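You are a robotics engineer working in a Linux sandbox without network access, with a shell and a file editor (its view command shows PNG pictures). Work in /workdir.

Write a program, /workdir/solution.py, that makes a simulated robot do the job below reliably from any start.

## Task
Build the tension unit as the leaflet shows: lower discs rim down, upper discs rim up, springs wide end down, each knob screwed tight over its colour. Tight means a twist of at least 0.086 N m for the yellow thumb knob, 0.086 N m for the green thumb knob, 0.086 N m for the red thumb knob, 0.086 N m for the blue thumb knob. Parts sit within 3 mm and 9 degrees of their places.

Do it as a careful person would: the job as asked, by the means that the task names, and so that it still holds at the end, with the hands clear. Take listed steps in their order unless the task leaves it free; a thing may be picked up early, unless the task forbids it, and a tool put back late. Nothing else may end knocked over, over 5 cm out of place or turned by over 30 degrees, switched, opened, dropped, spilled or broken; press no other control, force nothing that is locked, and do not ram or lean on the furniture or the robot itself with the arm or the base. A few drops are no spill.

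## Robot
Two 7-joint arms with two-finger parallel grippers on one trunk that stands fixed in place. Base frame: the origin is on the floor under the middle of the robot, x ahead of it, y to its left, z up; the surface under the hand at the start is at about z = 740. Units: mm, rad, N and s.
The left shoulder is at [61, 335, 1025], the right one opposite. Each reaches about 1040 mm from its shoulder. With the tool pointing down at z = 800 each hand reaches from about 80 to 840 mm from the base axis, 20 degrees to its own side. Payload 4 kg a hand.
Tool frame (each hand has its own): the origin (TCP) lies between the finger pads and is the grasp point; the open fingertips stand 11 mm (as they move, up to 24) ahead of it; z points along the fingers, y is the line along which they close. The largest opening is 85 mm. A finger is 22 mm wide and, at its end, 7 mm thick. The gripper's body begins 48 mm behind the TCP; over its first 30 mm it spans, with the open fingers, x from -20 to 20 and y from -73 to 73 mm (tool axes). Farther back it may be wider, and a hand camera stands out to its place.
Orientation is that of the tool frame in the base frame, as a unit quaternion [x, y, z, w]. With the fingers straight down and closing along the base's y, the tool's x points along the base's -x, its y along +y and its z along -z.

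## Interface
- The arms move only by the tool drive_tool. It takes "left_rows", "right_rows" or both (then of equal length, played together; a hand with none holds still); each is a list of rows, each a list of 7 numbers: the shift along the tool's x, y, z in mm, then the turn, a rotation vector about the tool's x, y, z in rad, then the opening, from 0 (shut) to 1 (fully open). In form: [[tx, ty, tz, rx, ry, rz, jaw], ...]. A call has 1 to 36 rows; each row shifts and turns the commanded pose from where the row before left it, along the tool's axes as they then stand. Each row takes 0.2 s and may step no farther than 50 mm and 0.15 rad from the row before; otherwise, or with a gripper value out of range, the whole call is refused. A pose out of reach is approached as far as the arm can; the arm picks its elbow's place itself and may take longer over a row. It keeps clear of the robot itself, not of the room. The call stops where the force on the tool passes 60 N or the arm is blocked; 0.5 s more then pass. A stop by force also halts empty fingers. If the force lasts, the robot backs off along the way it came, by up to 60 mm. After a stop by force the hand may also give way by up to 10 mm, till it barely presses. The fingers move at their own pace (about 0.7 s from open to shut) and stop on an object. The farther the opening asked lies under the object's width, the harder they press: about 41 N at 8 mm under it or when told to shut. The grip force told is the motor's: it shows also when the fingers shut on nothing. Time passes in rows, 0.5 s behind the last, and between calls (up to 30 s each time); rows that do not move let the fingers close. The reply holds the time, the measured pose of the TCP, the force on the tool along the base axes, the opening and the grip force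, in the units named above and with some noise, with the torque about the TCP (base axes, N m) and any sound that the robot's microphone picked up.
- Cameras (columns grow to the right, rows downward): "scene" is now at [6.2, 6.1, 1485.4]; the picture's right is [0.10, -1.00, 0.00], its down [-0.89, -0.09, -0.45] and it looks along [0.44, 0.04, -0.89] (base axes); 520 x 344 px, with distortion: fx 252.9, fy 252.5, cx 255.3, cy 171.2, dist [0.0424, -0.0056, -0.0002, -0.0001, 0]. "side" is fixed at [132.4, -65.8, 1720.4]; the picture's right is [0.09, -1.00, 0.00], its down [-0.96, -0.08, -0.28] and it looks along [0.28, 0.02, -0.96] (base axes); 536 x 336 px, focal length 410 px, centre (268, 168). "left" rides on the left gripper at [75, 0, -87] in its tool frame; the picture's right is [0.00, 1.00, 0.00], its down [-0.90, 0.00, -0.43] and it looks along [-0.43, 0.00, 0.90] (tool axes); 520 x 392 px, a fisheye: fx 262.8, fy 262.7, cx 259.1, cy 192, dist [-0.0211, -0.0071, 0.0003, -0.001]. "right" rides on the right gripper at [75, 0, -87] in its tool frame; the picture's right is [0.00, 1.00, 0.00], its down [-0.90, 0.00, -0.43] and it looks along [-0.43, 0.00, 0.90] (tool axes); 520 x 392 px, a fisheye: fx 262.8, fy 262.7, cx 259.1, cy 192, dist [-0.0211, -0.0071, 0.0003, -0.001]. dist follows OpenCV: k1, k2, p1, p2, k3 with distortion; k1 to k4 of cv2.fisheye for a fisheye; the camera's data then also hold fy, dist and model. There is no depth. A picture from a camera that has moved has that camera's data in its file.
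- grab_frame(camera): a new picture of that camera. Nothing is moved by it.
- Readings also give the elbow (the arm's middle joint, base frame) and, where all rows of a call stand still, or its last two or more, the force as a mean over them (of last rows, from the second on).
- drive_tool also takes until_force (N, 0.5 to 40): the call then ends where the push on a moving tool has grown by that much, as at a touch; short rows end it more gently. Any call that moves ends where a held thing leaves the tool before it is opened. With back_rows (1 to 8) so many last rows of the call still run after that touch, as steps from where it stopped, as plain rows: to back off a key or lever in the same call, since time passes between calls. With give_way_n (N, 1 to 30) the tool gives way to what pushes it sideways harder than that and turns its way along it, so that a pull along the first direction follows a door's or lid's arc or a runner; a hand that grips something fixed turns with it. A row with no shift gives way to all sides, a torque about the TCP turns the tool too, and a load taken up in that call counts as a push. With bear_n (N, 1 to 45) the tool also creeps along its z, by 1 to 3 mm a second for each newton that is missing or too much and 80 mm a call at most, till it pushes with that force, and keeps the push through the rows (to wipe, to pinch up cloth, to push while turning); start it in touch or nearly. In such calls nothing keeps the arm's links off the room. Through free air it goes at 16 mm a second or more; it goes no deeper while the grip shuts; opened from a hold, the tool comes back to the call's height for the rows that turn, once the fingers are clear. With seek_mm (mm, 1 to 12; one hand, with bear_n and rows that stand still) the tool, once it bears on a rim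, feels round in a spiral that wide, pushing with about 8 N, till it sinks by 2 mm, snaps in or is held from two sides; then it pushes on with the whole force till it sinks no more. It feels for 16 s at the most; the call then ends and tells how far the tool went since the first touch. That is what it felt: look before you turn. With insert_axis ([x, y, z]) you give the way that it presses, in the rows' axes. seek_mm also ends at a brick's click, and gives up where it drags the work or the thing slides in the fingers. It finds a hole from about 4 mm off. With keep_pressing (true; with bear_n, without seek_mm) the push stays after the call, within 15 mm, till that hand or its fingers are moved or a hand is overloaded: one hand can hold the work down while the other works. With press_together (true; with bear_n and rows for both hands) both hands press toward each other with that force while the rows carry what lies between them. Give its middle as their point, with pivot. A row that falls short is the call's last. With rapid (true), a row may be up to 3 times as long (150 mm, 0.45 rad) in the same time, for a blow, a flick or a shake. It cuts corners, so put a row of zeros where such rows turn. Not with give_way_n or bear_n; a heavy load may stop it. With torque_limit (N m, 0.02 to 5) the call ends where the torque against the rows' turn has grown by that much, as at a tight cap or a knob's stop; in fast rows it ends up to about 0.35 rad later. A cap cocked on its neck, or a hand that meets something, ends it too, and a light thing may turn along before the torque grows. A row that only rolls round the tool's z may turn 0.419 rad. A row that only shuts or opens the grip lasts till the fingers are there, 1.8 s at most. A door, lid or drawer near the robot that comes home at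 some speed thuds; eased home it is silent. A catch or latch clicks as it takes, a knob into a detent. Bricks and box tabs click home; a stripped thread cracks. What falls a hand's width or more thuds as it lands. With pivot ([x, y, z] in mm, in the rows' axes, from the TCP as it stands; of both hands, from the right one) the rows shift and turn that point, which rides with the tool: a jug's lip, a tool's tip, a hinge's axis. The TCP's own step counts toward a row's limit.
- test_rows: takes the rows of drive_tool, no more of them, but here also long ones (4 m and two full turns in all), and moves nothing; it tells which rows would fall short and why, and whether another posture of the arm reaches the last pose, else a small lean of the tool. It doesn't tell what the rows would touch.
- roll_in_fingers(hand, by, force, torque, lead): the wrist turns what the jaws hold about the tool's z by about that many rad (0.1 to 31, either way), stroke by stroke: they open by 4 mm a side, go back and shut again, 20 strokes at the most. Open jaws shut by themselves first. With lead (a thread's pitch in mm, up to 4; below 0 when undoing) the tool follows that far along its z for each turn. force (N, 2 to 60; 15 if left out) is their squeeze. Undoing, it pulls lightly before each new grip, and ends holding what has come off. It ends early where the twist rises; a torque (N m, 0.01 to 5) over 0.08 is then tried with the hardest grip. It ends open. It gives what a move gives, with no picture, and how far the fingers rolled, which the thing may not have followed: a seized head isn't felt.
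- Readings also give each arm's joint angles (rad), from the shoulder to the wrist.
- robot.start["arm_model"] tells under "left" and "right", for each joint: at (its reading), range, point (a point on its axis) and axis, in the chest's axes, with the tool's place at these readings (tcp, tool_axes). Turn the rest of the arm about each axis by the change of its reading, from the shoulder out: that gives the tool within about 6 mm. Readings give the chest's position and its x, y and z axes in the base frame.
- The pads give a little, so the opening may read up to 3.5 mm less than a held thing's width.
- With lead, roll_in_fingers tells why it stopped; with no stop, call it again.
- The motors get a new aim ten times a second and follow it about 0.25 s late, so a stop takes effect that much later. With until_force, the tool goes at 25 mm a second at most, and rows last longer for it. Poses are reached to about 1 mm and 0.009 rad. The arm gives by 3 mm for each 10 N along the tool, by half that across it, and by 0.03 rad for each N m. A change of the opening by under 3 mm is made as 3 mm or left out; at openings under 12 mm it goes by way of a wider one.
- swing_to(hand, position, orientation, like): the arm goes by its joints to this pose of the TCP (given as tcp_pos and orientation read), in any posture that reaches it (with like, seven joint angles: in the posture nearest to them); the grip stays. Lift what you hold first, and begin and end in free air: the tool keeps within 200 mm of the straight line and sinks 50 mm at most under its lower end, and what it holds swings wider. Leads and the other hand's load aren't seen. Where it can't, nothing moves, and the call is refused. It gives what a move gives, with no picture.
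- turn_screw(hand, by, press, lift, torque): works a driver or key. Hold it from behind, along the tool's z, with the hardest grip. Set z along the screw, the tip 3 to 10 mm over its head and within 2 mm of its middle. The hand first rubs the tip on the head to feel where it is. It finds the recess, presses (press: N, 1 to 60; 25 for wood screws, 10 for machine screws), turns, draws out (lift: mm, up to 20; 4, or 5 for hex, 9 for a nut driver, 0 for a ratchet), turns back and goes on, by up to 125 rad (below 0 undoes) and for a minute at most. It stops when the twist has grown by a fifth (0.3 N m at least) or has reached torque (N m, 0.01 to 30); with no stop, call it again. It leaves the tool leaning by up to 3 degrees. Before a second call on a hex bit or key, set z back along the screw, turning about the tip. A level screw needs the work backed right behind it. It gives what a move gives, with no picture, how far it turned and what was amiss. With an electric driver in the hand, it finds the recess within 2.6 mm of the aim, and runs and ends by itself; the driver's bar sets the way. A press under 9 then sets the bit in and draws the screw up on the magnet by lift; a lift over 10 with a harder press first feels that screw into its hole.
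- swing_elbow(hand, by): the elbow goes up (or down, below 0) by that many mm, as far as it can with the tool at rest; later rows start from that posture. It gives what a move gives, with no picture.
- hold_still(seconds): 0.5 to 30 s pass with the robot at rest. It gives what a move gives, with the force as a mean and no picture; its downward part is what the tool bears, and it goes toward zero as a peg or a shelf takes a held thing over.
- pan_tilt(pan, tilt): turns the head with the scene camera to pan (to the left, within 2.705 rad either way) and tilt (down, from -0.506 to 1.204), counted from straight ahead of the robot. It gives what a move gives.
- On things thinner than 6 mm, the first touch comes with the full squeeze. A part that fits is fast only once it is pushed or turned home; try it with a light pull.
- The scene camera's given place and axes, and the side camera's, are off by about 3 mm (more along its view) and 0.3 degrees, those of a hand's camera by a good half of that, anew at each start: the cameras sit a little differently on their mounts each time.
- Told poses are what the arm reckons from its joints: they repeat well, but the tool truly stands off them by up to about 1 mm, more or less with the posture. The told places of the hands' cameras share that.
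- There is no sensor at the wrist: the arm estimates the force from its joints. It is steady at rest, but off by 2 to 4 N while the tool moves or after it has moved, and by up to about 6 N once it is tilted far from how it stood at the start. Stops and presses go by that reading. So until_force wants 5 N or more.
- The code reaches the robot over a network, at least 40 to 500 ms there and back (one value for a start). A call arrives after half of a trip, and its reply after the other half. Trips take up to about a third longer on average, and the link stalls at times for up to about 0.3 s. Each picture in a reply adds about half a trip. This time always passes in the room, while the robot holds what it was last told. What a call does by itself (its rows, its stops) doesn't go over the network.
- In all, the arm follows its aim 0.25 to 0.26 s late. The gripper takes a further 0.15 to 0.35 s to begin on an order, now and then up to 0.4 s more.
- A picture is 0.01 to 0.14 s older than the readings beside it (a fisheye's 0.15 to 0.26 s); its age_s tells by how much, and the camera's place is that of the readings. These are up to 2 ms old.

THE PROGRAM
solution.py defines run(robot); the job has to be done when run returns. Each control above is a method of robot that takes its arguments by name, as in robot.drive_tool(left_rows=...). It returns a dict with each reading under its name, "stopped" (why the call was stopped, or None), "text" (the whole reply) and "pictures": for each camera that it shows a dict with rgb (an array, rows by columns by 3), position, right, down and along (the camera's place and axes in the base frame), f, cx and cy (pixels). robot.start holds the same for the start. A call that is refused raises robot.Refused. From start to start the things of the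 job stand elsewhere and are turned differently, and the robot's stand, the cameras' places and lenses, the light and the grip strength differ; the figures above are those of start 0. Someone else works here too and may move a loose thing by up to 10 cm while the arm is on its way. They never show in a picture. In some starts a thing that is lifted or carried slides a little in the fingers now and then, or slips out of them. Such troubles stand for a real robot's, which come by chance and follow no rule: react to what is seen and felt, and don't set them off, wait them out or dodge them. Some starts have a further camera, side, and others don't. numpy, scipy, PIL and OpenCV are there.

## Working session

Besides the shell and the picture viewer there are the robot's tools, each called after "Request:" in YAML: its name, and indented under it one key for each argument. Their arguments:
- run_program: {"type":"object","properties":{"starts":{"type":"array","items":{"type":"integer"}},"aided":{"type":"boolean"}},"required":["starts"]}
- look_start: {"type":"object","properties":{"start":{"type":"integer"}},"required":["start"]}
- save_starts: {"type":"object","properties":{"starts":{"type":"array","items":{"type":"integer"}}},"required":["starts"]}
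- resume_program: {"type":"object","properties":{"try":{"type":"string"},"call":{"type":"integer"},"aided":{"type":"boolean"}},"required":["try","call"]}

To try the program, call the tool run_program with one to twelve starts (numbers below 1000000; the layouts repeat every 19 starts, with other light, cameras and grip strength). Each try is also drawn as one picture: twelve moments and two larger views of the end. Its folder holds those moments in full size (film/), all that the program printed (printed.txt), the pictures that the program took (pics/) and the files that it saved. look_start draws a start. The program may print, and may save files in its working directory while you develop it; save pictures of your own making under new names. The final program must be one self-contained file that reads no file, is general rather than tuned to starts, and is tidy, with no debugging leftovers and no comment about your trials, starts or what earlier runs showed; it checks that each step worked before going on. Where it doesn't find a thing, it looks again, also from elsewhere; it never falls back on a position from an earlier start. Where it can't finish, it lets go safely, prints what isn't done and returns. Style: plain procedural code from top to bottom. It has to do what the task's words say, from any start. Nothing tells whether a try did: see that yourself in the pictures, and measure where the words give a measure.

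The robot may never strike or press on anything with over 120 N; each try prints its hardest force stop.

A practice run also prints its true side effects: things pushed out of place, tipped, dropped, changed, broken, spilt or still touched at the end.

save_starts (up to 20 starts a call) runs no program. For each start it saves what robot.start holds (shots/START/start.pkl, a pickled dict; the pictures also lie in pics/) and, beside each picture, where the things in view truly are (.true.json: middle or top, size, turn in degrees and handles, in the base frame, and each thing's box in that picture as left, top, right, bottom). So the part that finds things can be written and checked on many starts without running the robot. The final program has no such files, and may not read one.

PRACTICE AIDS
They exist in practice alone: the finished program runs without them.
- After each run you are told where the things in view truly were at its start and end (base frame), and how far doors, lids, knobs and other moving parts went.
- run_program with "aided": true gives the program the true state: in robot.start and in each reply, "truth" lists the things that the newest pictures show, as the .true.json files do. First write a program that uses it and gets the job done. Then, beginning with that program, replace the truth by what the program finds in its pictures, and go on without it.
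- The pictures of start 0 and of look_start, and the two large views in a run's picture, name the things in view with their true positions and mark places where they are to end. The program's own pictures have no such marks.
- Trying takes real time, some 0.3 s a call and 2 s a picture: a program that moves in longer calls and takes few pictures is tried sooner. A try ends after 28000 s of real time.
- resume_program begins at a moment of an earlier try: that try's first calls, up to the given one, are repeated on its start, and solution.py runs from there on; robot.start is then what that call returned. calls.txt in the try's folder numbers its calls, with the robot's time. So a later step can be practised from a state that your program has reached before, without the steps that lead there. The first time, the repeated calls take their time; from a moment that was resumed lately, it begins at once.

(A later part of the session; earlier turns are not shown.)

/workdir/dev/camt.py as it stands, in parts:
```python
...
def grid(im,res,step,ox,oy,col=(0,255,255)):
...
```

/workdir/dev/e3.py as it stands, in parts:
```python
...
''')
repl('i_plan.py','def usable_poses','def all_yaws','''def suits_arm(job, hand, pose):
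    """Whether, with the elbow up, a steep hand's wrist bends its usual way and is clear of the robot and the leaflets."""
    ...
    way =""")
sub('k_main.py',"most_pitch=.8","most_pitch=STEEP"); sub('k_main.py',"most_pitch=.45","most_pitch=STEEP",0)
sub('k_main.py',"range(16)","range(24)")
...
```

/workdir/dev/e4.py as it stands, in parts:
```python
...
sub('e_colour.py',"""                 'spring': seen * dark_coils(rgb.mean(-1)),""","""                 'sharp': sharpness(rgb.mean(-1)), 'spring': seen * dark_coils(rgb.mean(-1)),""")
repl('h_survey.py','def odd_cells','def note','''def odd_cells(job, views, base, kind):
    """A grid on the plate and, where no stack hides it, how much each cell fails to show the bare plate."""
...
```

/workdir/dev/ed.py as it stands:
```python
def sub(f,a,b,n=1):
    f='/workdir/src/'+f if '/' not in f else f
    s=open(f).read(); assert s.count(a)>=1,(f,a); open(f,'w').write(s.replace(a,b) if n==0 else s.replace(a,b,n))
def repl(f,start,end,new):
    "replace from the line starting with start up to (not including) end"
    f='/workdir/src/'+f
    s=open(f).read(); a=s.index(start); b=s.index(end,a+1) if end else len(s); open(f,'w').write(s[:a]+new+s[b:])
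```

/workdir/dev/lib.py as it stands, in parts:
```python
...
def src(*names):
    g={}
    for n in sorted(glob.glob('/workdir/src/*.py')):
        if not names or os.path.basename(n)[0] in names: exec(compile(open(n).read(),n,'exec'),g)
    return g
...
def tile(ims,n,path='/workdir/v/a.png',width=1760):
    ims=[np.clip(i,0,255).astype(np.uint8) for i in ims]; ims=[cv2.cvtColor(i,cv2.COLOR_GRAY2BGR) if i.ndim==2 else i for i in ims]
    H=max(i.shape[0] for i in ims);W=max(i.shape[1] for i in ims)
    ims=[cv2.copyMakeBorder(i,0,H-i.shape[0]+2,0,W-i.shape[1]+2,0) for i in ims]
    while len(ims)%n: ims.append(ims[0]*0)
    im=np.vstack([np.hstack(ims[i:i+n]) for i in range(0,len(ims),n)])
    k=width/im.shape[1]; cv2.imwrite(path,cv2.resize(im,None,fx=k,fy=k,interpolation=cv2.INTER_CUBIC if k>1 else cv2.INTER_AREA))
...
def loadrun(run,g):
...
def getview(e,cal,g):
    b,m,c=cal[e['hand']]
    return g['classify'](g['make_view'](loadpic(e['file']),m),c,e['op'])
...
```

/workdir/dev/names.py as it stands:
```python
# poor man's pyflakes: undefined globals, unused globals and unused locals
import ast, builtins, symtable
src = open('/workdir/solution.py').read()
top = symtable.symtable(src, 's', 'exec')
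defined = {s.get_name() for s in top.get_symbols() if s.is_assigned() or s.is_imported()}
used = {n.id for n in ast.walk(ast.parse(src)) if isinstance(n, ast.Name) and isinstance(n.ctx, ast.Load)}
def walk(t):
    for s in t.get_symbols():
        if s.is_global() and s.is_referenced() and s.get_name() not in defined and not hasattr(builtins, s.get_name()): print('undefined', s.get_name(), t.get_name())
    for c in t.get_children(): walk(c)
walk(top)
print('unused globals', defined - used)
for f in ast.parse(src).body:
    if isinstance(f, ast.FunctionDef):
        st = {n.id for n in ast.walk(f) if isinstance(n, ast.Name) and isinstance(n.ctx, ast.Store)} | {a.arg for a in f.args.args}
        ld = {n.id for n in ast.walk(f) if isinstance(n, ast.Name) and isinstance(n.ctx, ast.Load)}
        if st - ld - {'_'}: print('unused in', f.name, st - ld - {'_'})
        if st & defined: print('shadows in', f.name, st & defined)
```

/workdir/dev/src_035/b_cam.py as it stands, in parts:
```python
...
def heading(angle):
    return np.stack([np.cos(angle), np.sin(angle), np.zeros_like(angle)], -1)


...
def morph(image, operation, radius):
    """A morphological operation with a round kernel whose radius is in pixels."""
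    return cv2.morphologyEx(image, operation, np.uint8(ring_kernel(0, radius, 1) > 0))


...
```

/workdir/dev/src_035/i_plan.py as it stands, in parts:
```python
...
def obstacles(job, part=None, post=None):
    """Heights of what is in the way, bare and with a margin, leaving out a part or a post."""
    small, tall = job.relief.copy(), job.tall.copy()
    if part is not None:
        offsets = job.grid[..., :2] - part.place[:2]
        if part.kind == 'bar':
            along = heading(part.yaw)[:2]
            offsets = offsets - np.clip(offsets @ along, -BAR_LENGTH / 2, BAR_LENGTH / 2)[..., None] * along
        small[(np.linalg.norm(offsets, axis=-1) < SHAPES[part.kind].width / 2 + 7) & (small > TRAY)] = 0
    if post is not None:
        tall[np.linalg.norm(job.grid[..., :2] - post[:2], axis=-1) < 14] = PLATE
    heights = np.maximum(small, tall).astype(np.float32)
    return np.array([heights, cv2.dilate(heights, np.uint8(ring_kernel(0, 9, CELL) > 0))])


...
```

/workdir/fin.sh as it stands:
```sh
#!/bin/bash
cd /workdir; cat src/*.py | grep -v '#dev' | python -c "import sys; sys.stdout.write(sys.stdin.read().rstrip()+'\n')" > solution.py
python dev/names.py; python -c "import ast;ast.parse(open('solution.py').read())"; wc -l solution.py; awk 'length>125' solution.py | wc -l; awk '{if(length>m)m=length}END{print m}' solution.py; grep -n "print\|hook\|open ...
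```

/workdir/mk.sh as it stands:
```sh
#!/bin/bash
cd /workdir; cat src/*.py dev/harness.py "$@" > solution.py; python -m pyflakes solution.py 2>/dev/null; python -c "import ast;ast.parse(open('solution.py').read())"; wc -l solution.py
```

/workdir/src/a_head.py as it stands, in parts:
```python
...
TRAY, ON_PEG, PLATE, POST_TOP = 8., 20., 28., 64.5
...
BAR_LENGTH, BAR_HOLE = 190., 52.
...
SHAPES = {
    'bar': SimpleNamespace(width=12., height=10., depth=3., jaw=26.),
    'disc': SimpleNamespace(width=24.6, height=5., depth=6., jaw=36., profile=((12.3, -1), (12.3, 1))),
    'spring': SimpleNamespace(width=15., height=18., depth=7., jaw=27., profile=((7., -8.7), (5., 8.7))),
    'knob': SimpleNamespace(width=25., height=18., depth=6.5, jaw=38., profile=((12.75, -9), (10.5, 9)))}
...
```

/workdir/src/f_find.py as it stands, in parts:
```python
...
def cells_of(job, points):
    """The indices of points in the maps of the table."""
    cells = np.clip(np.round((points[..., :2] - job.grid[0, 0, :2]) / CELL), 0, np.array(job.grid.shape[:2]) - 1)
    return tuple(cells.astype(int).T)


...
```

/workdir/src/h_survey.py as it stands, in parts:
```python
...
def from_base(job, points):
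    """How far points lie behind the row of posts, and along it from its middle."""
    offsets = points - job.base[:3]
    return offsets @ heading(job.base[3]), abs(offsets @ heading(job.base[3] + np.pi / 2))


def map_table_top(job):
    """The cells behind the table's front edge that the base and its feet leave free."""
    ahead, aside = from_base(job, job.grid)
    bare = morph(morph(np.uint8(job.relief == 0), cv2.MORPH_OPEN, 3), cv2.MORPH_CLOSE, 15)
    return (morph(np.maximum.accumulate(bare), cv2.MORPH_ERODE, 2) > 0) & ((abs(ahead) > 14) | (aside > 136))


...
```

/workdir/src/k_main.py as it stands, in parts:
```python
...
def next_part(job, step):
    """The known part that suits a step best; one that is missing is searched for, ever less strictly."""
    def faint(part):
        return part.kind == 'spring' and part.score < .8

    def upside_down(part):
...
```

```bash
cd /workdir; rm -rf dev/src_041; cp -r src dev/src_041; cd dev; python - <<'E'
from ed import *
sub('i_plan.py','''        offsets = job.grid[..., :2] - part.place[:2]
        if part.kind == 'bar':
            along = heading(part.yaw)[:2]
            offsets = offsets - np.clip(offsets @ along, -BAR_LENGTH / 2, BAR_LENGTH / 2)[..., None] * along
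        small[(np.linalg.norm(offsets, axis=-1) < SHAPES[part.kind].width / 2 + 7) & (small > TRAY)] = 0
''','''        small[(from_part(job, part) < 7) & (small > TRAY)] = 0
''')
sub('h_survey.py','''def map_table_top(job):''','''def from_part(job, part):
    """How far each cell is from a part's outline."""
    offsets = job.grid[..., :2] - part.place[:2]
    if part.kind == 'bar':
        along = heading(part.yaw)[:2]
        offsets = offsets - np.clip(offsets @ along, -BAR_LENGTH / 2, BAR_LENGTH / 2)[..., None] * along
    return np.linalg.norm(offsets, axis=-1) - SHAPES[part.kind].width / 2


def map_clutter(job):
    """The cells beside the base that are on or next to things other than the parts."""
    others = (job.relief > TRAY) & (from_base(job, job.grid)[1] > 250)
    clutter = morph(np.uint8(others), cv2.MORPH_DILATE, 8) > 0
    return np.all([clutter] + [from_part(job, part) > 30 for part in job.parts], 0)


def map_table_top(job):''')
sub('h_survey.py','''    for part in job.parts: print('PART\'''','''    job.clutter = map_clutter(job)
    for part in job.parts: print('PART\'''')
sub('k_main.py','''    def faint(part):
        return part.kind == 'spring' and part.score < .8
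''','''    def suspect(part):
        return (part.kind == 'spring' and part.score < .8) or job.clutter[cells_of(job, part.place)]
''')
sub('k_main.py','faint(part)','suspect(part)',0)
E
cat > t61.py <<'E'
from lib import *
from types import SimpleNamespace as NS
import io,contextlib
g=src(); ims=[]
for run in sys.argv[1:]:
    E,cal=loadrun(run,g)
    job=NS(arms={h:NS() for h in cal},strictness=1.,foreign=[],vacant=[],doubts=[],parts=[]); V=[]
    def calibrate(job,h):
        job.arms[h].base=cal[h][0]
        v=[getview(e,cal,g) for e in E if e['step']=='survey' and e['hand']==h]; V.extend(v); return v
    g['calibrate']=calibrate; g['find_base']=lambda job:None; g['park']=lambda *a:None
    with contextlib.redirect_stdout(io.StringIO()): g['survey'](job)
    for v in V:
        for c in range(3): v.maps[c]=np.ascontiguousarray(v.rgb[...,c])
    im=np.stack([g['top_view'](V,job.grid,c) for c in (2,1,0)],-1)
    im[job.clutter]=im[job.clutter]*.6+[100,0,100]; im[~job.top]*=.5
    im=np.ascontiguousarray(im.astype(np.uint8))
    for p in job.foreign: cv2.circle(im,tuple(int(x) for x in g['cells_of'](job,p.place)[::-1]),5,(0,0,255))
    for p in job.parts: cv2.circle(im,tuple(int(x) for x in g['cells_of'](job,p.place)[::-1]),7,(0,255,255))
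    ims.append(im[::-1,::-1])
tile(ims,2,width=1700)
E
python t61.py 041_start57 041_start53 041_start60 041_start52
```

```text
(no output)
```

View /workdir/v/a.png

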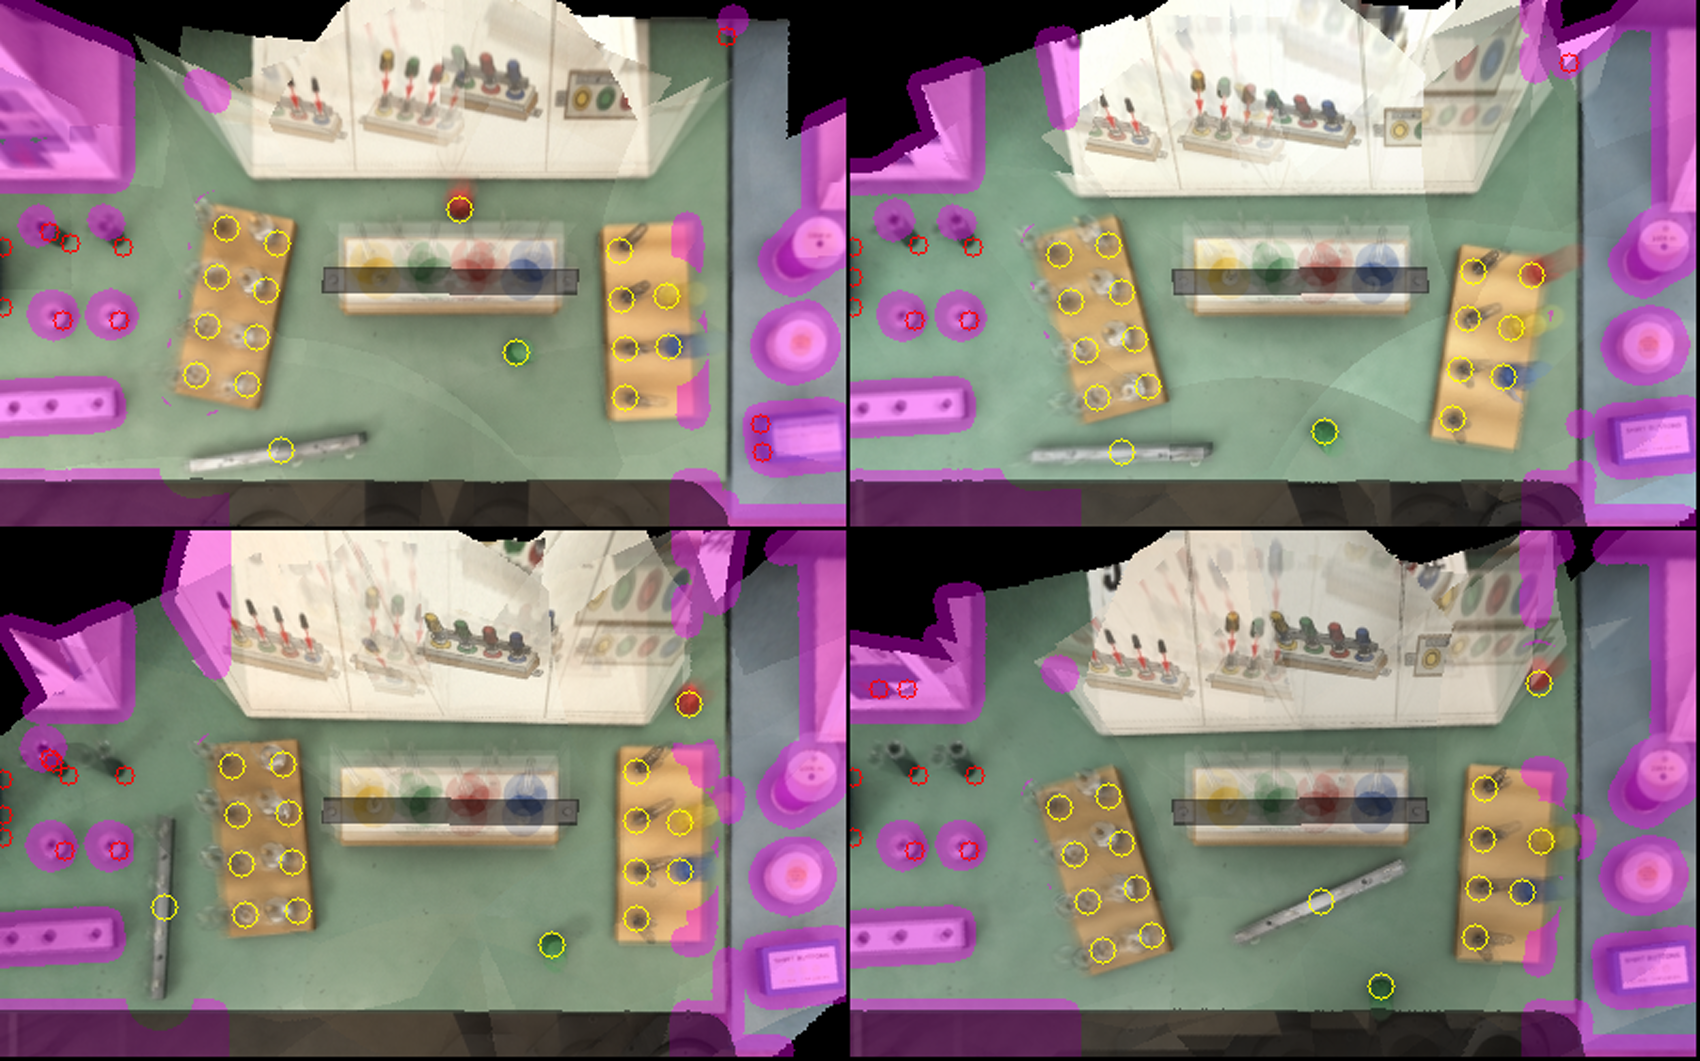

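```bash
cd /workdir/dev; python - <<'E'
from ed import *
repl('h_survey.py','def map_clutter(job):','def map_table_top','''def map_clutter(job):
    """The cells beside the base that are on or next to things other than the parts."""
    others = morph(np.uint8((job.relief > TRAY) & (from_base(job, job.grid)[1] > 250)), cv2.MORPH_DILATE, 8)
    clutter = np.any([others] + [from_part(job, thing) < 40 for thing in job.foreign], 0)
    return np.all([clutter] + [from_part(job, part) > 30 for part in job.parts], 0)


''')
E
python t61.py 041_start57 041_start53 041_start60 041_start52; cat sc1.py sc3.py
```

```text
# scenario: forced drops
_rng = None; _count = {}
def _drop(job, hand, step):
    _count[step.name] = _count.get(step.name, 0) + 1
    if _count[step.name] > 1 or _rng.random() > {'bar': .5, 'disc': .45, 'spring': .4}.get(step.kind, .4): return None
    return float(_rng.choice([40, 40, 5])) if _rng.random() < .4 else float(_rng.uniform(.1, .7))
DEV.update(drop=_drop, noscrew=True)
_run1 = run
def run(robot):
    global _rng
    _rng = np.random.default_rng(int(robot.start['pictures']['scene']['rgb'].sum())); _run1(robot)

# scenario: drop one kind of part over the table again and again
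_home = bring_home; _n = [0]
def bring_home(job, hand, step, plan):
    if not plan.direct: return False
    _n[0] += 1; print('STOOD', _n[0])
    if _n[0] % 6 == 0: return _home(job, hand, step, plan)
    p = job.base[:3] + [_rng.uniform(-110, -70), _rng.uniform(-70, 70), 0]; p[2] = job.table + 60
    pose = job.arms[hand].pose
    goal = make_pose(p, wrist_yaw(hand, p, _rng.uniform(1, 2.5)), -.9)
    move(job, hand, over(job, pose), over(job, goal), goal); set_jaw(job, hand, 45)
    return False
_steps = make_steps
def make_steps(colours):
    s = _steps(colours); return [s[9], s[10], s[13]]
DEV.update(noscrew=True, dots=0)
start_thread = lambda job, hand, goal: True
_run1 = run
def run(robot):
    global _rng
    _rng = np.random.default_rng(int(robot.start['pictures']['scene']['rgb'].sum())); _run1(robot)
    print(('.' * 100 + '\n') * 22)
```

View /workdir/v/a.png

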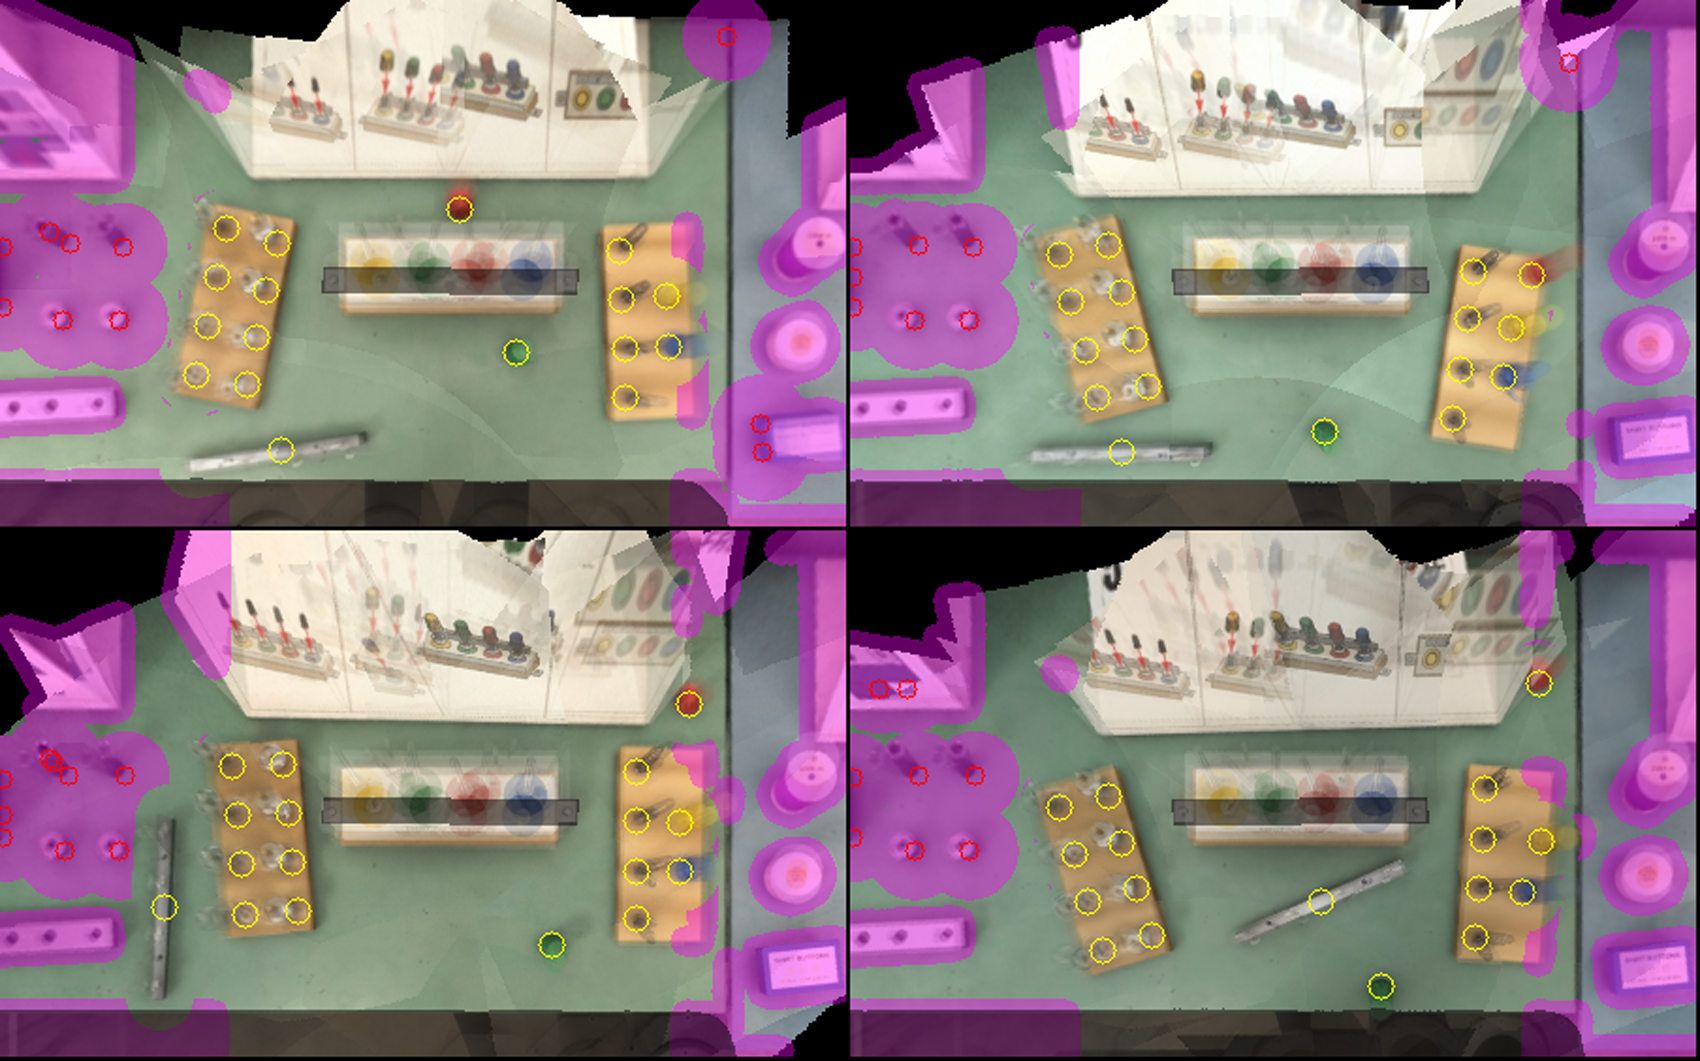

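```bash
cd /workdir; ./fin.sh; ./mk.sh
```

```text
unused globals {'run'}
shadows in ring_colours {'colour'}
shadows in odd_cells {'colour'}
shadows in make_steps {'colour'}
1453 solution.py
0
120
1450:        print(f'Not done: {left} ({trouble})')
1520 solution.py
```

Request:
run_program:
  starts: [62,63,64,65,66,67,68,69,70,71,72,73]

```text
start 62: the program ran to its end; ended at 1437 s after 386 calls; force stops 0; side effects: none; picture: runs/042_start62/film.png
truly, at the start (base frame, mm): eyelet bar middle [296.0, 278.0, 750.0], turned -89.0 degrees; tension disc middle [349.0, 270.0, 758.0], turned 90.0 degrees; tension disc middle [349.0, 320.0, 761.0], turned 90.0 degrees; tension spring middle [344.0, -111.0, 757.0], turned -90.0 degrees; tension disc middle [401.0, 270.0, 758.0], turned 90.0 degrees; tension disc middle [401.0, 320.0, 761.0], turned 90.0 degrees; tension spring middle [396.0, -111.0, 757.0], turned -90.0 degrees; tension disc middle [453.0, 270.0, 758.0], turned 90.0 degrees; tension disc middle [453.0, 320.0, 761.0], turned 90.0 degrees; tension spring middle [448.0, -111.0, 757.0], turned -90.0 degrees; tension disc middle [505.0, 270.0, 758.0], turned 90.0 degrees; tension disc middle [505.0, 320.0, 761.0], turned 90.0 degrees; tension spring middle [500.0, -112.0, 757.0], turned -90.0 degrees; yellow thumb knob middle [447.0, -161.0, 757.0], turned -90.0 degrees; green thumb knob middle [277.0, -119.0, 749.0], turned -109.0 degrees; red thumb knob middle [613.0, -155.0, 749.0], turned 172.0 degrees
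truly, at the end (base frame, mm): eyelet bar middle [496.0, 90.0, 778.0], turned -90.0 degrees; tension disc middle [467.0, 116.0, 775.0], turned -1.0 degrees; tension disc middle [466.0, 168.0, 780.0], turned 2.0 degrees; tension disc middle [467.0, 168.0, 775.0], turned 93.0 degrees; tension disc middle [467.0, 117.0, 780.0], turned -1.0 degrees; tension disc middle [467.0, 65.0, 775.0], turned 88.0 degrees; tension disc middle [467.0, 65.0, 780.0], turned -7.0 degrees; tension spring middle [467.0, 65.0, 788.0], turned -104.0 degrees; tension disc middle [467.0, 13.0, 775.0], turned 82.0 degrees; tension disc middle [467.0, 12.0, 780.0], turned -14.0 degrees; tension spring middle [467.0, 11.0, 788.0], turned -104.0 degrees; yellow thumb knob middle [467.0, 168.0, 806.0], turned 107.0 degrees; green thumb knob middle [467.0, 116.0, 806.0], turned 163.0 degrees; red thumb knob middle [467.0, 64.0, 806.0], turned 121.0 degrees; blue thumb knob middle [467.0, 12.0, 806.0], turned -8.0 degrees; small brown carton back bottom flap middle [296.0, -595.0, 750.0], turned to 0.0 degrees (shut 90.0, open 0.0)
truly, parts that move: small brown carton back bottom flap turns from 90 (shut) to 0 (open) degrees: 0 at the start, 0 to 0 on the way, 0 at the end
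ped: the twist at the wrist rose to the torque asked for']
   turns 5.299859604960115 2
ALL DONE
   #386 t=1436.6 drive r n=19  [288.7, -589.7, 1009.2] yaw -1.442 z(-0.002 0.001) op 32.7 g 0.2 F [-0.1, 0.3, 1.1] Tz -0.21 q [-1.67  1.09 -2.05  1.81  0.96  1.86  1.34] 
cpu 66.2
....................................................................................................
....................................................................................................
....................................................................................................
....................................................................................................
....................................................................................................
....................................................................................................
....................................................................................................
....................................................................................................
....................................................................................................
....................................................................................................
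....................................................................................................
....................................................................................................
....................................................................................................
....................................................................................................
....................................................................................................
....................................................................................................
....................................................................................................
....................................................................................................
....................................................................................................
....................................................................................................
....................................................................................................
....................................................................................................

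start 63: the program ran to its end; ended at 1268 s after 693 calls; force stops 0; side effects: tu spring0 on the floor; picture: runs/042_start63/film.png
truly, at the start (base frame, mm): eyelet bar middle [342.0, 168.0, 750.0], turned -107.0 degrees; tension disc middle [314.0, 388.0, 758.0], turned 105.0 degrees; tension disc middle [301.0, 437.0, 761.0], turned 105.0 degrees; tension spring middle [329.0, -5.0, 757.0], turned -89.0 degrees; tension disc middle [364.0, 401.0, 758.0], turned 105.0 degrees; tension disc middle [352.0, 450.0, 761.0], turned 105.0 degrees; tension spring middle [381.0, -4.0, 757.0], turned -89.0 degrees; tension disc middle [415.0, 414.0, 758.0], turned 105.0 degrees; tension disc middle [402.0, 463.0, 761.0], turned 105.0 degrees; tension spring middle [433.0, -3.0, 757.0], turned -89.0 degrees; tension disc middle [465.0, 427.0, 758.0], turned 105.0 degrees; tension disc middle [452.0, 476.0, 761.0], turned 105.0 degrees; tension spring middle [485.0, -1.0, 757.0], turned -89.0 degrees; yellow thumb knob middle [416.0, 119.0, 749.0], turned -108.0 degrees; green thumb knob middle [274.0, 258.0, 749.0], turned -20.0 degrees; red thumb knob middle [676.0, 2.0, 749.0], turned -81.0 degrees
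truly, at the end (base frame, mm): eyelet bar middle [496.0, 190.0, 778.0], turned -90.0 degrees; tension disc middle [467.0, 269.0, 775.0], turned -3.0 degrees; tension disc middle [467.0, 268.0, 780.0], turned -5.0 degrees; tension disc middle [467.0, 216.0, 775.0], turned 84.0 degrees; tension disc middle [467.0, 216.0, 780.0], turned -3.0 degrees; tension spring middle [468.0, 165.0, 788.0], turned -70.0 degrees; tension disc middle [467.0, 165.0, 775.0], turned -7.0 degrees; tension disc middle [467.0, 165.0, 780.0], turned -9.0 degrees; tension spring middle [467.0, 269.0, 788.0], turned -63.0 degrees; tension disc middle [467.0, 113.0, 775.0], turned -93.0 degrees; tension disc middle [467.0, 113.0, 780.0], turned 66.0 degrees; tension spring middle [467.0, 217.0, 788.0], turned -93.0 degrees; yellow thumb knob middle [339.0, 182.0, 749.0], turned -125.0 degrees; green thumb knob middle [274.0, 258.0, 749.0], turned -20.0 degrees; red thumb knob middle [676.0, 2.0, 749.0], turned -81.0 degrees; blue thumb knob middle [383.0, -70.0, 757.0], turned -138.0 degrees
truly, parts that move: small brown carton back bottom flap turns from 90 (shut) to 0 (open) degrees: 0 at the start, 0 to 0 on the way, 0 at the end
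 blue, knob at yellow, knob at green, knob at red, knob at blue (it did not work in many attempts)
   #693 t=1268.2 drive l n=21  [290.0, 590.4, 1009.9] yaw 1.445 z(0.004 0.001) op 26.8 g 0.1 F [-0.7, -0.9, 0.0] Tz 0.05 q [-1.86  0.52 -1.48  1.81  0.53  1.32  1.95] 
cpu 108.7
....................................................................................................
....................................................................................................
....................................................................................................
....................................................................................................
....................................................................................................
....................................................................................................
....................................................................................................
....................................................................................................
....................................................................................................
....................................................................................................
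....................................................................................................
....................................................................................................
....................................................................................................
....................................................................................................
....................................................................................................
....................................................................................................
....................................................................................................
....................................................................................................
....................................................................................................
....................................................................................................
....................................................................................................
....................................................................................................

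start 64: the program ran to its end; ended at 942 s after 263 calls; force stops 0; side effects: none; picture: runs/042_start64/film.png
truly, at the start (base frame, mm): eyelet bar middle [381.0, 238.0, 750.0], turned -83.0 degrees; tension disc middle [450.0, 265.0, 758.0], turned 77.0 degrees; tension disc middle [462.0, 313.0, 761.0], turned 77.0 degrees; tension spring middle [466.0, -130.0, 757.0], turned -94.0 degrees; tension disc middle [501.0, 253.0, 758.0], turned 77.0 degrees; tension disc middle [512.0, 301.0, 761.0], turned 77.0 degrees; tension spring middle [518.0, -134.0, 757.0], turned -94.0 degrees; tension disc middle [552.0, 241.0, 758.0], turned 77.0 degrees; tension disc middle [563.0, 289.0, 761.0], turned 77.0 degrees; tension spring middle [570.0, -138.0, 757.0], turned -94.0 degrees; tension disc middle [602.0, 229.0, 758.0], turned 77.0 degrees; tension disc middle [614.0, 277.0, 761.0], turned 77.0 degrees; tension spring middle [621.0, -142.0, 757.0], turned -94.0 degrees; yellow thumb knob middle [566.0, -188.0, 757.0], turned -94.0 degrees; green thumb knob middle [458.0, -56.0, 749.0], turned 164.0 degrees; red thumb knob middle [618.0, -224.0, 753.0], turned -94.0 degrees
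truly, at the end (base frame, mm): eyelet bar middle [596.0, 40.0, 778.0], turned -90.0 degrees; tension disc middle [567.0, -38.0, 775.0], turned 72.0 degrees; tension disc middle [567.0, -38.0, 780.0], turned -3.0 degrees; tension spring middle [567.0, 117.0, 788.0], turned -180.0 degrees; tension disc middle [567.0, 15.0, 775.0], turned -2.0 degrees; tension disc middle [567.0, 15.0, 780.0], turned -2.0 degrees; tension spring middle [567.0, 66.0, 788.0], turned 169.0 degrees; tension disc middle [567.0, 66.0, 775.0], turned 81.0 degrees; tension disc middle [567.0, 66.0, 780.0], turned 7.0 degrees; tension spring middle [567.0, 15.0, 788.0], turned 159.0 degrees; tension disc middle [567.0, 118.0, 775.0], turned 80.0 degrees; tension disc middle [567.0, 118.0, 780.0], turned -3.0 degrees; tension spring middle [566.0, -39.0, 788.0], turned -69.0 degrees; yellow thumb knob middle [567.0, 118.0, 806.0], turned -7.0 degrees; green thumb knob middle [567.0, 66.0, 806.0], turned 144.0 degrees; red thumb knob middle [561.0, 40.0, 777.0], turned -85.0 degrees
s 0.09708451528605616 2
Not done: knob at red, knob at blue (the knob does not run down its thread)
   #263 t=942.3 drive r n=20  [290.2, -591.0, 1009.3] yaw -1.439 z(0.001 0.004) op 33.1 g 0.0 F [0.7, 2.6, -0.2] Tz 0.07 q [-1.85  0.61 -1.57  1.8   0.62  1.38  1.85] 
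cpu 41.0
....................................................................................................
....................................................................................................
....................................................................................................
....................................................................................................
....................................................................................................
....................................................................................................
....................................................................................................
....................................................................................................
....................................................................................................
....................................................................................................
....................................................................................................
....................................................................................................
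....................................................................................................
....................................................................................................
....................................................................................................
....................................................................................................
....................................................................................................
....................................................................................................
....................................................................................................
....................................................................................................
....................................................................................................
....................................................................................................

start 65: the program ran to its end; ended at 1315 s after 333 calls; force stops 0; side effects: none; picture: runs/042_start65/film.png
truly, at the start (base frame, mm): eyelet bar middle [571.0, 65.0, 750.0], turned -78.0 degrees; tension disc middle [562.0, 327.0, 758.0], turned 69.0 degrees; tension disc middle [580.0, 374.0, 761.0], turned 69.0 degrees; tension spring middle [606.0, -99.0, 757.0], turned -93.0 degrees; tension disc middle [610.0, 309.0, 758.0], turned 69.0 degrees; tension disc middle [628.0, 355.0, 761.0], turned 69.0 degrees; tension spring middle [658.0, -102.0, 757.0], turned -93.0 degrees; tension disc middle [659.0, 290.0, 758.0], turned 69.0 degrees; tension disc middle [677.0, 337.0, 761.0], turned 69.0 degrees; tension disc middle [707.0, 272.0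, 758.0], turned 69.0 degrees; tension disc middle [725.0, 318.0, 761.0], turned 69.0 degrees; yellow thumb knob middle [637.0, 63.0, 749.0], turned -19.0 degrees; green thumb knob middle [545.0, -137.0, 749.0], turned 127.0 degrees; red thumb knob middle [786.0, -48.0, 749.0], turned -131.0 degrees; blue thumb knob middle [656.0, -152.0, 757.0], turned -93.0 degrees; button box middle [552.0, -275.0, 756.0], turned -84.0 degrees
truly, at the end (base frame, mm): eyelet bar middle [746.0, 91.0, 778.0], turned -90.0 degrees; tension disc middle [717.0, 13.0, 775.0], turned 68.0 degrees; tension disc middle [717.0, 13.0, 780.0], turned -4.0 degrees; tension disc middle [717.0, 64.0, 775.0], turned -9.0 degrees; tension disc middle [717.0, 64.0, 780.0], turned -9.0 degrees; tension disc middle [717.0, 117.0, 775.0], turned -4.0 degrees; tension disc middle [717.0, 116.0, 780.0], turned -14.0 degrees; tension spring middle [718.0, 64.0, 788.0], turned -83.0 degrees; tension disc middle [717.0, 169.0, 775.0], turned 61.0 degrees; tension disc middle [717.0, 169.0, 780.0], turned 26.0 degrees; tension spring middle [717.0, 12.0, 788.0], turned -81.0 degrees; yellow thumb knob middle [717.0, 168.0, 806.0], turned -99.0 degrees; green thumb knob middle [717.0, 116.0, 806.0], turned 82.0 degrees; red thumb knob middle [717.0, 64.0, 806.0], turned 155.0 degrees; blue thumb knob middle [717.0, 12.0, 806.0], turned -57.0 degrees; small brown carton back bottom flap middle [546.0, -595.0, 750.0], turned to 0.0 degrees (shut 90.0, open 0.0)
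truly, parts that move: small brown carton back bottom flap turns from 90 (shut) to 0 (open) degrees: 0 at the start, 0 to 0 on the way, 0 at the end
stopped: the twist at the wrist rose to the torque asked for']
   turns 5.338693411074537 2
ALL DONE
   #333 t=1315.2 drive l n=21  [288.3, 588.4, 1011.6] yaw 1.445 z(0.000 0.000) op 32.8 g 0.1 F [-1.2, 1.3, -0.6] Tz 0.0 q [-0.2   0.14  0.75  1.85 -0.11  1.18  2.68] 
cpu 46.9
....................................................................................................
....................................................................................................
....................................................................................................
....................................................................................................
....................................................................................................
....................................................................................................
....................................................................................................
....................................................................................................
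....................................................................................................
....................................................................................................
....................................................................................................
....................................................................................................
....................................................................................................
....................................................................................................
....................................................................................................
....................................................................................................
....................................................................................................
....................................................................................................
....................................................................................................
....................................................................................................
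....................................................................................................
....................................................................................................

start 66: the program ran to its end; ended at 1345 s after 308 calls; force stops 0; side effects: none; picture: runs/042_start66/film.png
truly, at the start (base frame, mm): eyelet bar middle [538.0, 216.0, 750.0], turned -92.0 degrees; tension disc middle [334.0, 415.0, 758.0], turned 80.0 degrees; tension disc middle [343.0, 465.0, 761.0], turned 80.0 degrees; tension spring middle [325.0, -8.0, 757.0], turned -91.0 degrees; tension disc middle [385.0, 406.0, 758.0], turned 80.0 degrees; tension disc middle [394.0, 456.0, 761.0], turned 80.0 degrees; tension spring middle [377.0, -9.0, 757.0], turned -91.0 degrees; tension disc middle [436.0, 397.0, 758.0], turned 80.0 degrees; tension disc middle [445.0, 446.0, 761.0], turned 80.0 degrees; tension spring middle [429.0, -9.0, 757.0], turned -91.0 degrees; tension disc middle [487.0, 388.0, 758.0], turned 80.0 degrees; tension disc middle [496.0, 437.0, 761.0], turned 80.0 degrees; tension spring middle [481.0, -10.0, 757.0], turned -91.0 degrees; yellow thumb knob middle [428.0, -59.0, 757.0], turned -91.0 degrees; green thumb knob middle [323.0, 90.0, 749.0], turned 53.0 degrees; red thumb knob middle [600.0, -68.0, 749.0], turned -6.0 degrees
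truly, at the end (base frame, mm): eyelet bar middle [496.0, 190.0, 778.0], turned -90.0 degrees; tension disc middle [467.0, 112.0, 775.0], turned -6.0 degrees; tension disc middle [467.0, 112.0, 780.0], turned 29.0 degrees; tension spring middle [467.0, 268.0, 788.0], turned -180.0 degrees; tension disc middle [466.0, 164.0, 775.0], turned 63.0 degrees; tension disc middle [467.0, 164.0, 780.0], turned -9.0 degrees; tension spring middle [467.0, 215.0, 788.0], turned -64.0 degrees; tension disc middle [467.0, 215.0, 775.0], turned 68.0 degrees; tension disc middle [467.0, 216.0, 780.0], turned -1.0 degrees; tension spring middle [468.0, 164.0, 788.0], turned 174.0 degrees; tension disc middle [467.0, 268.0, 775.0], turned 64.0 degrees; tension disc middle [467.0, 268.0, 780.0], turned 28.0 degrees; tension spring middle [467.0, 111.0, 788.0], turned -108.0 degrees; yellow thumb knob middle [467.0, 268.0, 806.0], turned -175.0 degrees; green thumb knob middle [467.0, 216.0, 806.0], turned -2.0 degrees; red thumb knob middle [467.0, 164.0, 806.0], turned -143.0 degrees
topped: the twist at the wrist rose to the torque asked for']
   turns 5.480500465369417 2
ALL DONE
   #308 t=1345.3 drive l n=16  [288.4, 589.6, 1009.5] yaw 1.449 z(0.003 -0.000) op 33.2 g 0.1 F [-0.9, -0.3, 0.1] Tz 0.1 q [-1.07  0.14 -0.24  1.83  0.04  1.17  2.51] 
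cpu 45.8
....................................................................................................
....................................................................................................
....................................................................................................
....................................................................................................
....................................................................................................
....................................................................................................
....................................................................................................
....................................................................................................
....................................................................................................
....................................................................................................
....................................................................................................
....................................................................................................
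....................................................................................................
....................................................................................................
....................................................................................................
....................................................................................................
....................................................................................................
....................................................................................................
....................................................................................................
....................................................................................................
....................................................................................................
....................................................................................................

start 67: the program ran to its end; ended at 1272 s after 283 calls; force stops 0; side effects: none; picture: runs/042_start67/film.png
truly, at the start (base frame, mm): eyelet bar middle [336.0, 352.0, 750.0], turned 78.0 degrees; tension disc middle [404.0, 356.0, 758.0], turned 94.0 degrees; tension disc middle [400.0, 406.0, 761.0], turned 94.0 degrees; tension spring middle [378.0, -36.0, 757.0], turned 110.0 degrees; tension disc middle [456.0, 360.0, 758.0], turned 94.0 degrees; tension disc middle [452.0, 410.0, 761.0], turned 94.0 degrees; tension spring middle [451.0, -40.0, 757.0], turned -90.0 degrees; tension disc middle [508.0, 364.0, 758.0], turned 94.0 degrees; tension disc middle [504.0, 414.0, 761.0], turned 94.0 degrees; tension spring middle [503.0, -40.0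, 757.0], turned -90.0 degrees; tension disc middle [560.0, 367.0, 758.0], turned 94.0 degrees; tension disc middle [556.0, 417.0, 761.0], turned 94.0 degrees; tension spring middle [555.0, -40.0, 757.0], turned -90.0 degrees; yellow thumb knob middle [439.0, 4.0, 749.0], turned -148.0 degrees; green thumb knob middle [344.0, -106.0, 749.0], turned 76.0 degrees; red thumb knob middle [595.0, -21.0, 749.0], turned -169.0 degrees
truly, at the end (base frame, mm): eyelet bar middle [546.0, 140.0, 778.0], turned 90.0 degrees; tension disc middle [517.0, 218.0, 775.0], turned 0.0 degrees; tension disc middle [517.0, 218.0, 780.0], turned 36.0 degrees; tension spring middle [518.0, 218.0, 788.0], turned 32.0 degrees; tension disc middle [518.0, 166.0, 775.0], turned 85.0 degrees; tension disc middle [517.0, 166.0, 780.0], turned 4.0 degrees; tension spring middle [517.0, 62.0, 788.0], turned 160.0 degrees; tension disc middle [517.0, 114.0, 775.0], turned -4.0 degrees; tension disc middle [516.0, 114.0, 780.0], turned -3.0 degrees; tension spring middle [517.0, 166.0, 788.0], turned 175.0 degrees; tension disc middle [517.0, 62.0, 775.0], turned 74.0 degrees; tension disc middle [517.0, 62.0, 780.0], turned 65.0 degrees; tension spring middle [517.0, 113.0, 788.0], turned 163.0 degrees; yellow thumb knob middle [517.0, 218.0, 806.0], turned 1.0 degrees; green thumb knob middle [517.0, 166.0, 806.0], turned 20.0 degrees; red thumb knob middle [517.0, 114.0, 806.0], turned 68.0 degrees
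pped: the twist at the wrist rose to the torque asked for']
   turns 5.344263834082754 2
ALL DONE
   #283 t=1271.6 drive l n=18  [287.5, 589.1, 1010.5] yaw 1.449 z(-0.006 0.000) op 32.9 g 0.0 F [-0.3, -0.6, 2.2] Tz -0.16 q [ 0.15  0.23  1.23  1.86 -0.23  1.21  2.84] 
cpu 43.2
....................................................................................................
....................................................................................................
....................................................................................................
....................................................................................................
....................................................................................................
....................................................................................................
....................................................................................................
....................................................................................................
....................................................................................................
....................................................................................................
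....................................................................................................
....................................................................................................
....................................................................................................
....................................................................................................
....................................................................................................
....................................................................................................
....................................................................................................
....................................................................................................
....................................................................................................
....................................................................................................
....................................................................................................
....................................................................................................

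start 68: the program ran to its end; ended at 1281 s after 294 calls; force stops 0; side effects: none; picture: runs/042_start68/film.png
truly, at the start (base frame, mm): eyelet bar middle [365.0, 123.0, 750.0], turned 116.0 degrees; tension disc middle [369.0, 294.0, 758.0], turned 116.0 degrees; tension disc middle [347.0, 339.0, 761.0], turned 116.0 degrees; tension spring middle [350.0, -31.0, 757.0], turned -91.0 degrees; tension disc middle [416.0, 317.0, 758.0], turned 116.0 degrees; tension disc middle [394.0, 362.0, 761.0], turned 116.0 degrees; tension spring middle [402.0, -33.0, 757.0], turned -91.0 degrees; tension disc middle [463.0, 340.0, 758.0], turned 116.0 degrees; tension disc middle [441.0, 385.0, 761.0], turned 116.0 degrees; tension spring middle [454.0, -34.0, 757.0], turned -91.0 degrees; tension disc middle [510.0, 362.0, 758.0], turned 116.0 degrees; tension disc middle [488.0, 407.0, 761.0], turned 116.0 degrees; tension spring middle [506.0, -35.0, 757.0], turned -91.0 degrees; yellow thumb knob middle [453.0, -114.0, 754.0], turned -75.0 degrees; green thumb knob middle [276.0, 27.0, 749.0], turned 177.0 degrees; red thumb knob middle [611.0, -98.0, 749.0], turned -131.0 degrees
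truly, at the end (base frame, mm): eyelet bar middle [496.0, 140.0, 778.0], turned 90.0 degrees; tension disc middle [467.0, 218.0, 775.0], turned -3.0 degrees; tension disc middle [467.0, 218.0, 780.0], turned -2.0 degrees; tension disc middle [466.0, 166.0, 775.0], turned 107.0 degrees; tension disc middle [467.0, 165.0, 780.0], turned -1.0 degrees; tension disc middle [467.0, 114.0, 775.0], turned -7.0 degrees; tension disc middle [466.0, 114.0, 780.0], turned -6.0 degrees; tension spring middle [467.0, 114.0, 788.0], turned -83.0 degrees; tension disc middle [467.0, 62.0, 775.0], turned 100.0 degrees; tension disc middle [467.0, 62.0, 780.0], turned 97.0 degrees; tension spring middle [467.0, 63.0, 788.0], turned -112.0 degrees; yellow thumb knob middle [467.0, 218.0, 806.0], turned -67.0 degrees; green thumb knob middle [467.0, 166.0, 806.0], turned 56.0 degrees; red thumb knob middle [467.0, 114.0, 806.0], turned 62.0 degrees; blue thumb knob middle [467.0, 62.0, 806.0], turned -157.0 degrees; small brown carton back bottom flap middle [296.0, -545.0, 750.0], turned to 0.0 degrees (shut 90.0, open 0.0)
truly, parts that move: small brown carton back bottom flap turns from 90 (shut) to 0 (open) degrees: 0 at the start, 0 to 0 on the way, 0 at the end
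stopped: the twist at the wrist rose to the torque asked for']
   turns 5.480500465369417 2
ALL DONE
   #294 t=1280.6 drive l n=17  [288.3, 590.0, 1009.7] yaw 1.448 z(0.004 0.001) op 32.8 g 0.0 F [2.0, 1.5, 0.1] Tz -0.09 q [-1.14  0.15 -0.32  1.83  0.05  1.17  2.49] 
cpu 44.6
....................................................................................................
....................................................................................................
....................................................................................................
....................................................................................................
....................................................................................................
....................................................................................................
....................................................................................................
....................................................................................................
....................................................................................................
....................................................................................................
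....................................................................................................
....................................................................................................
....................................................................................................
....................................................................................................
....................................................................................................
....................................................................................................
....................................................................................................
....................................................................................................
....................................................................................................
....................................................................................................
....................................................................................................
....................................................................................................

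start 69: the program ran to its end; ended at 1220 s after 307 calls; force stops 0; side effects: none; picture: runs/042_start69/film.png
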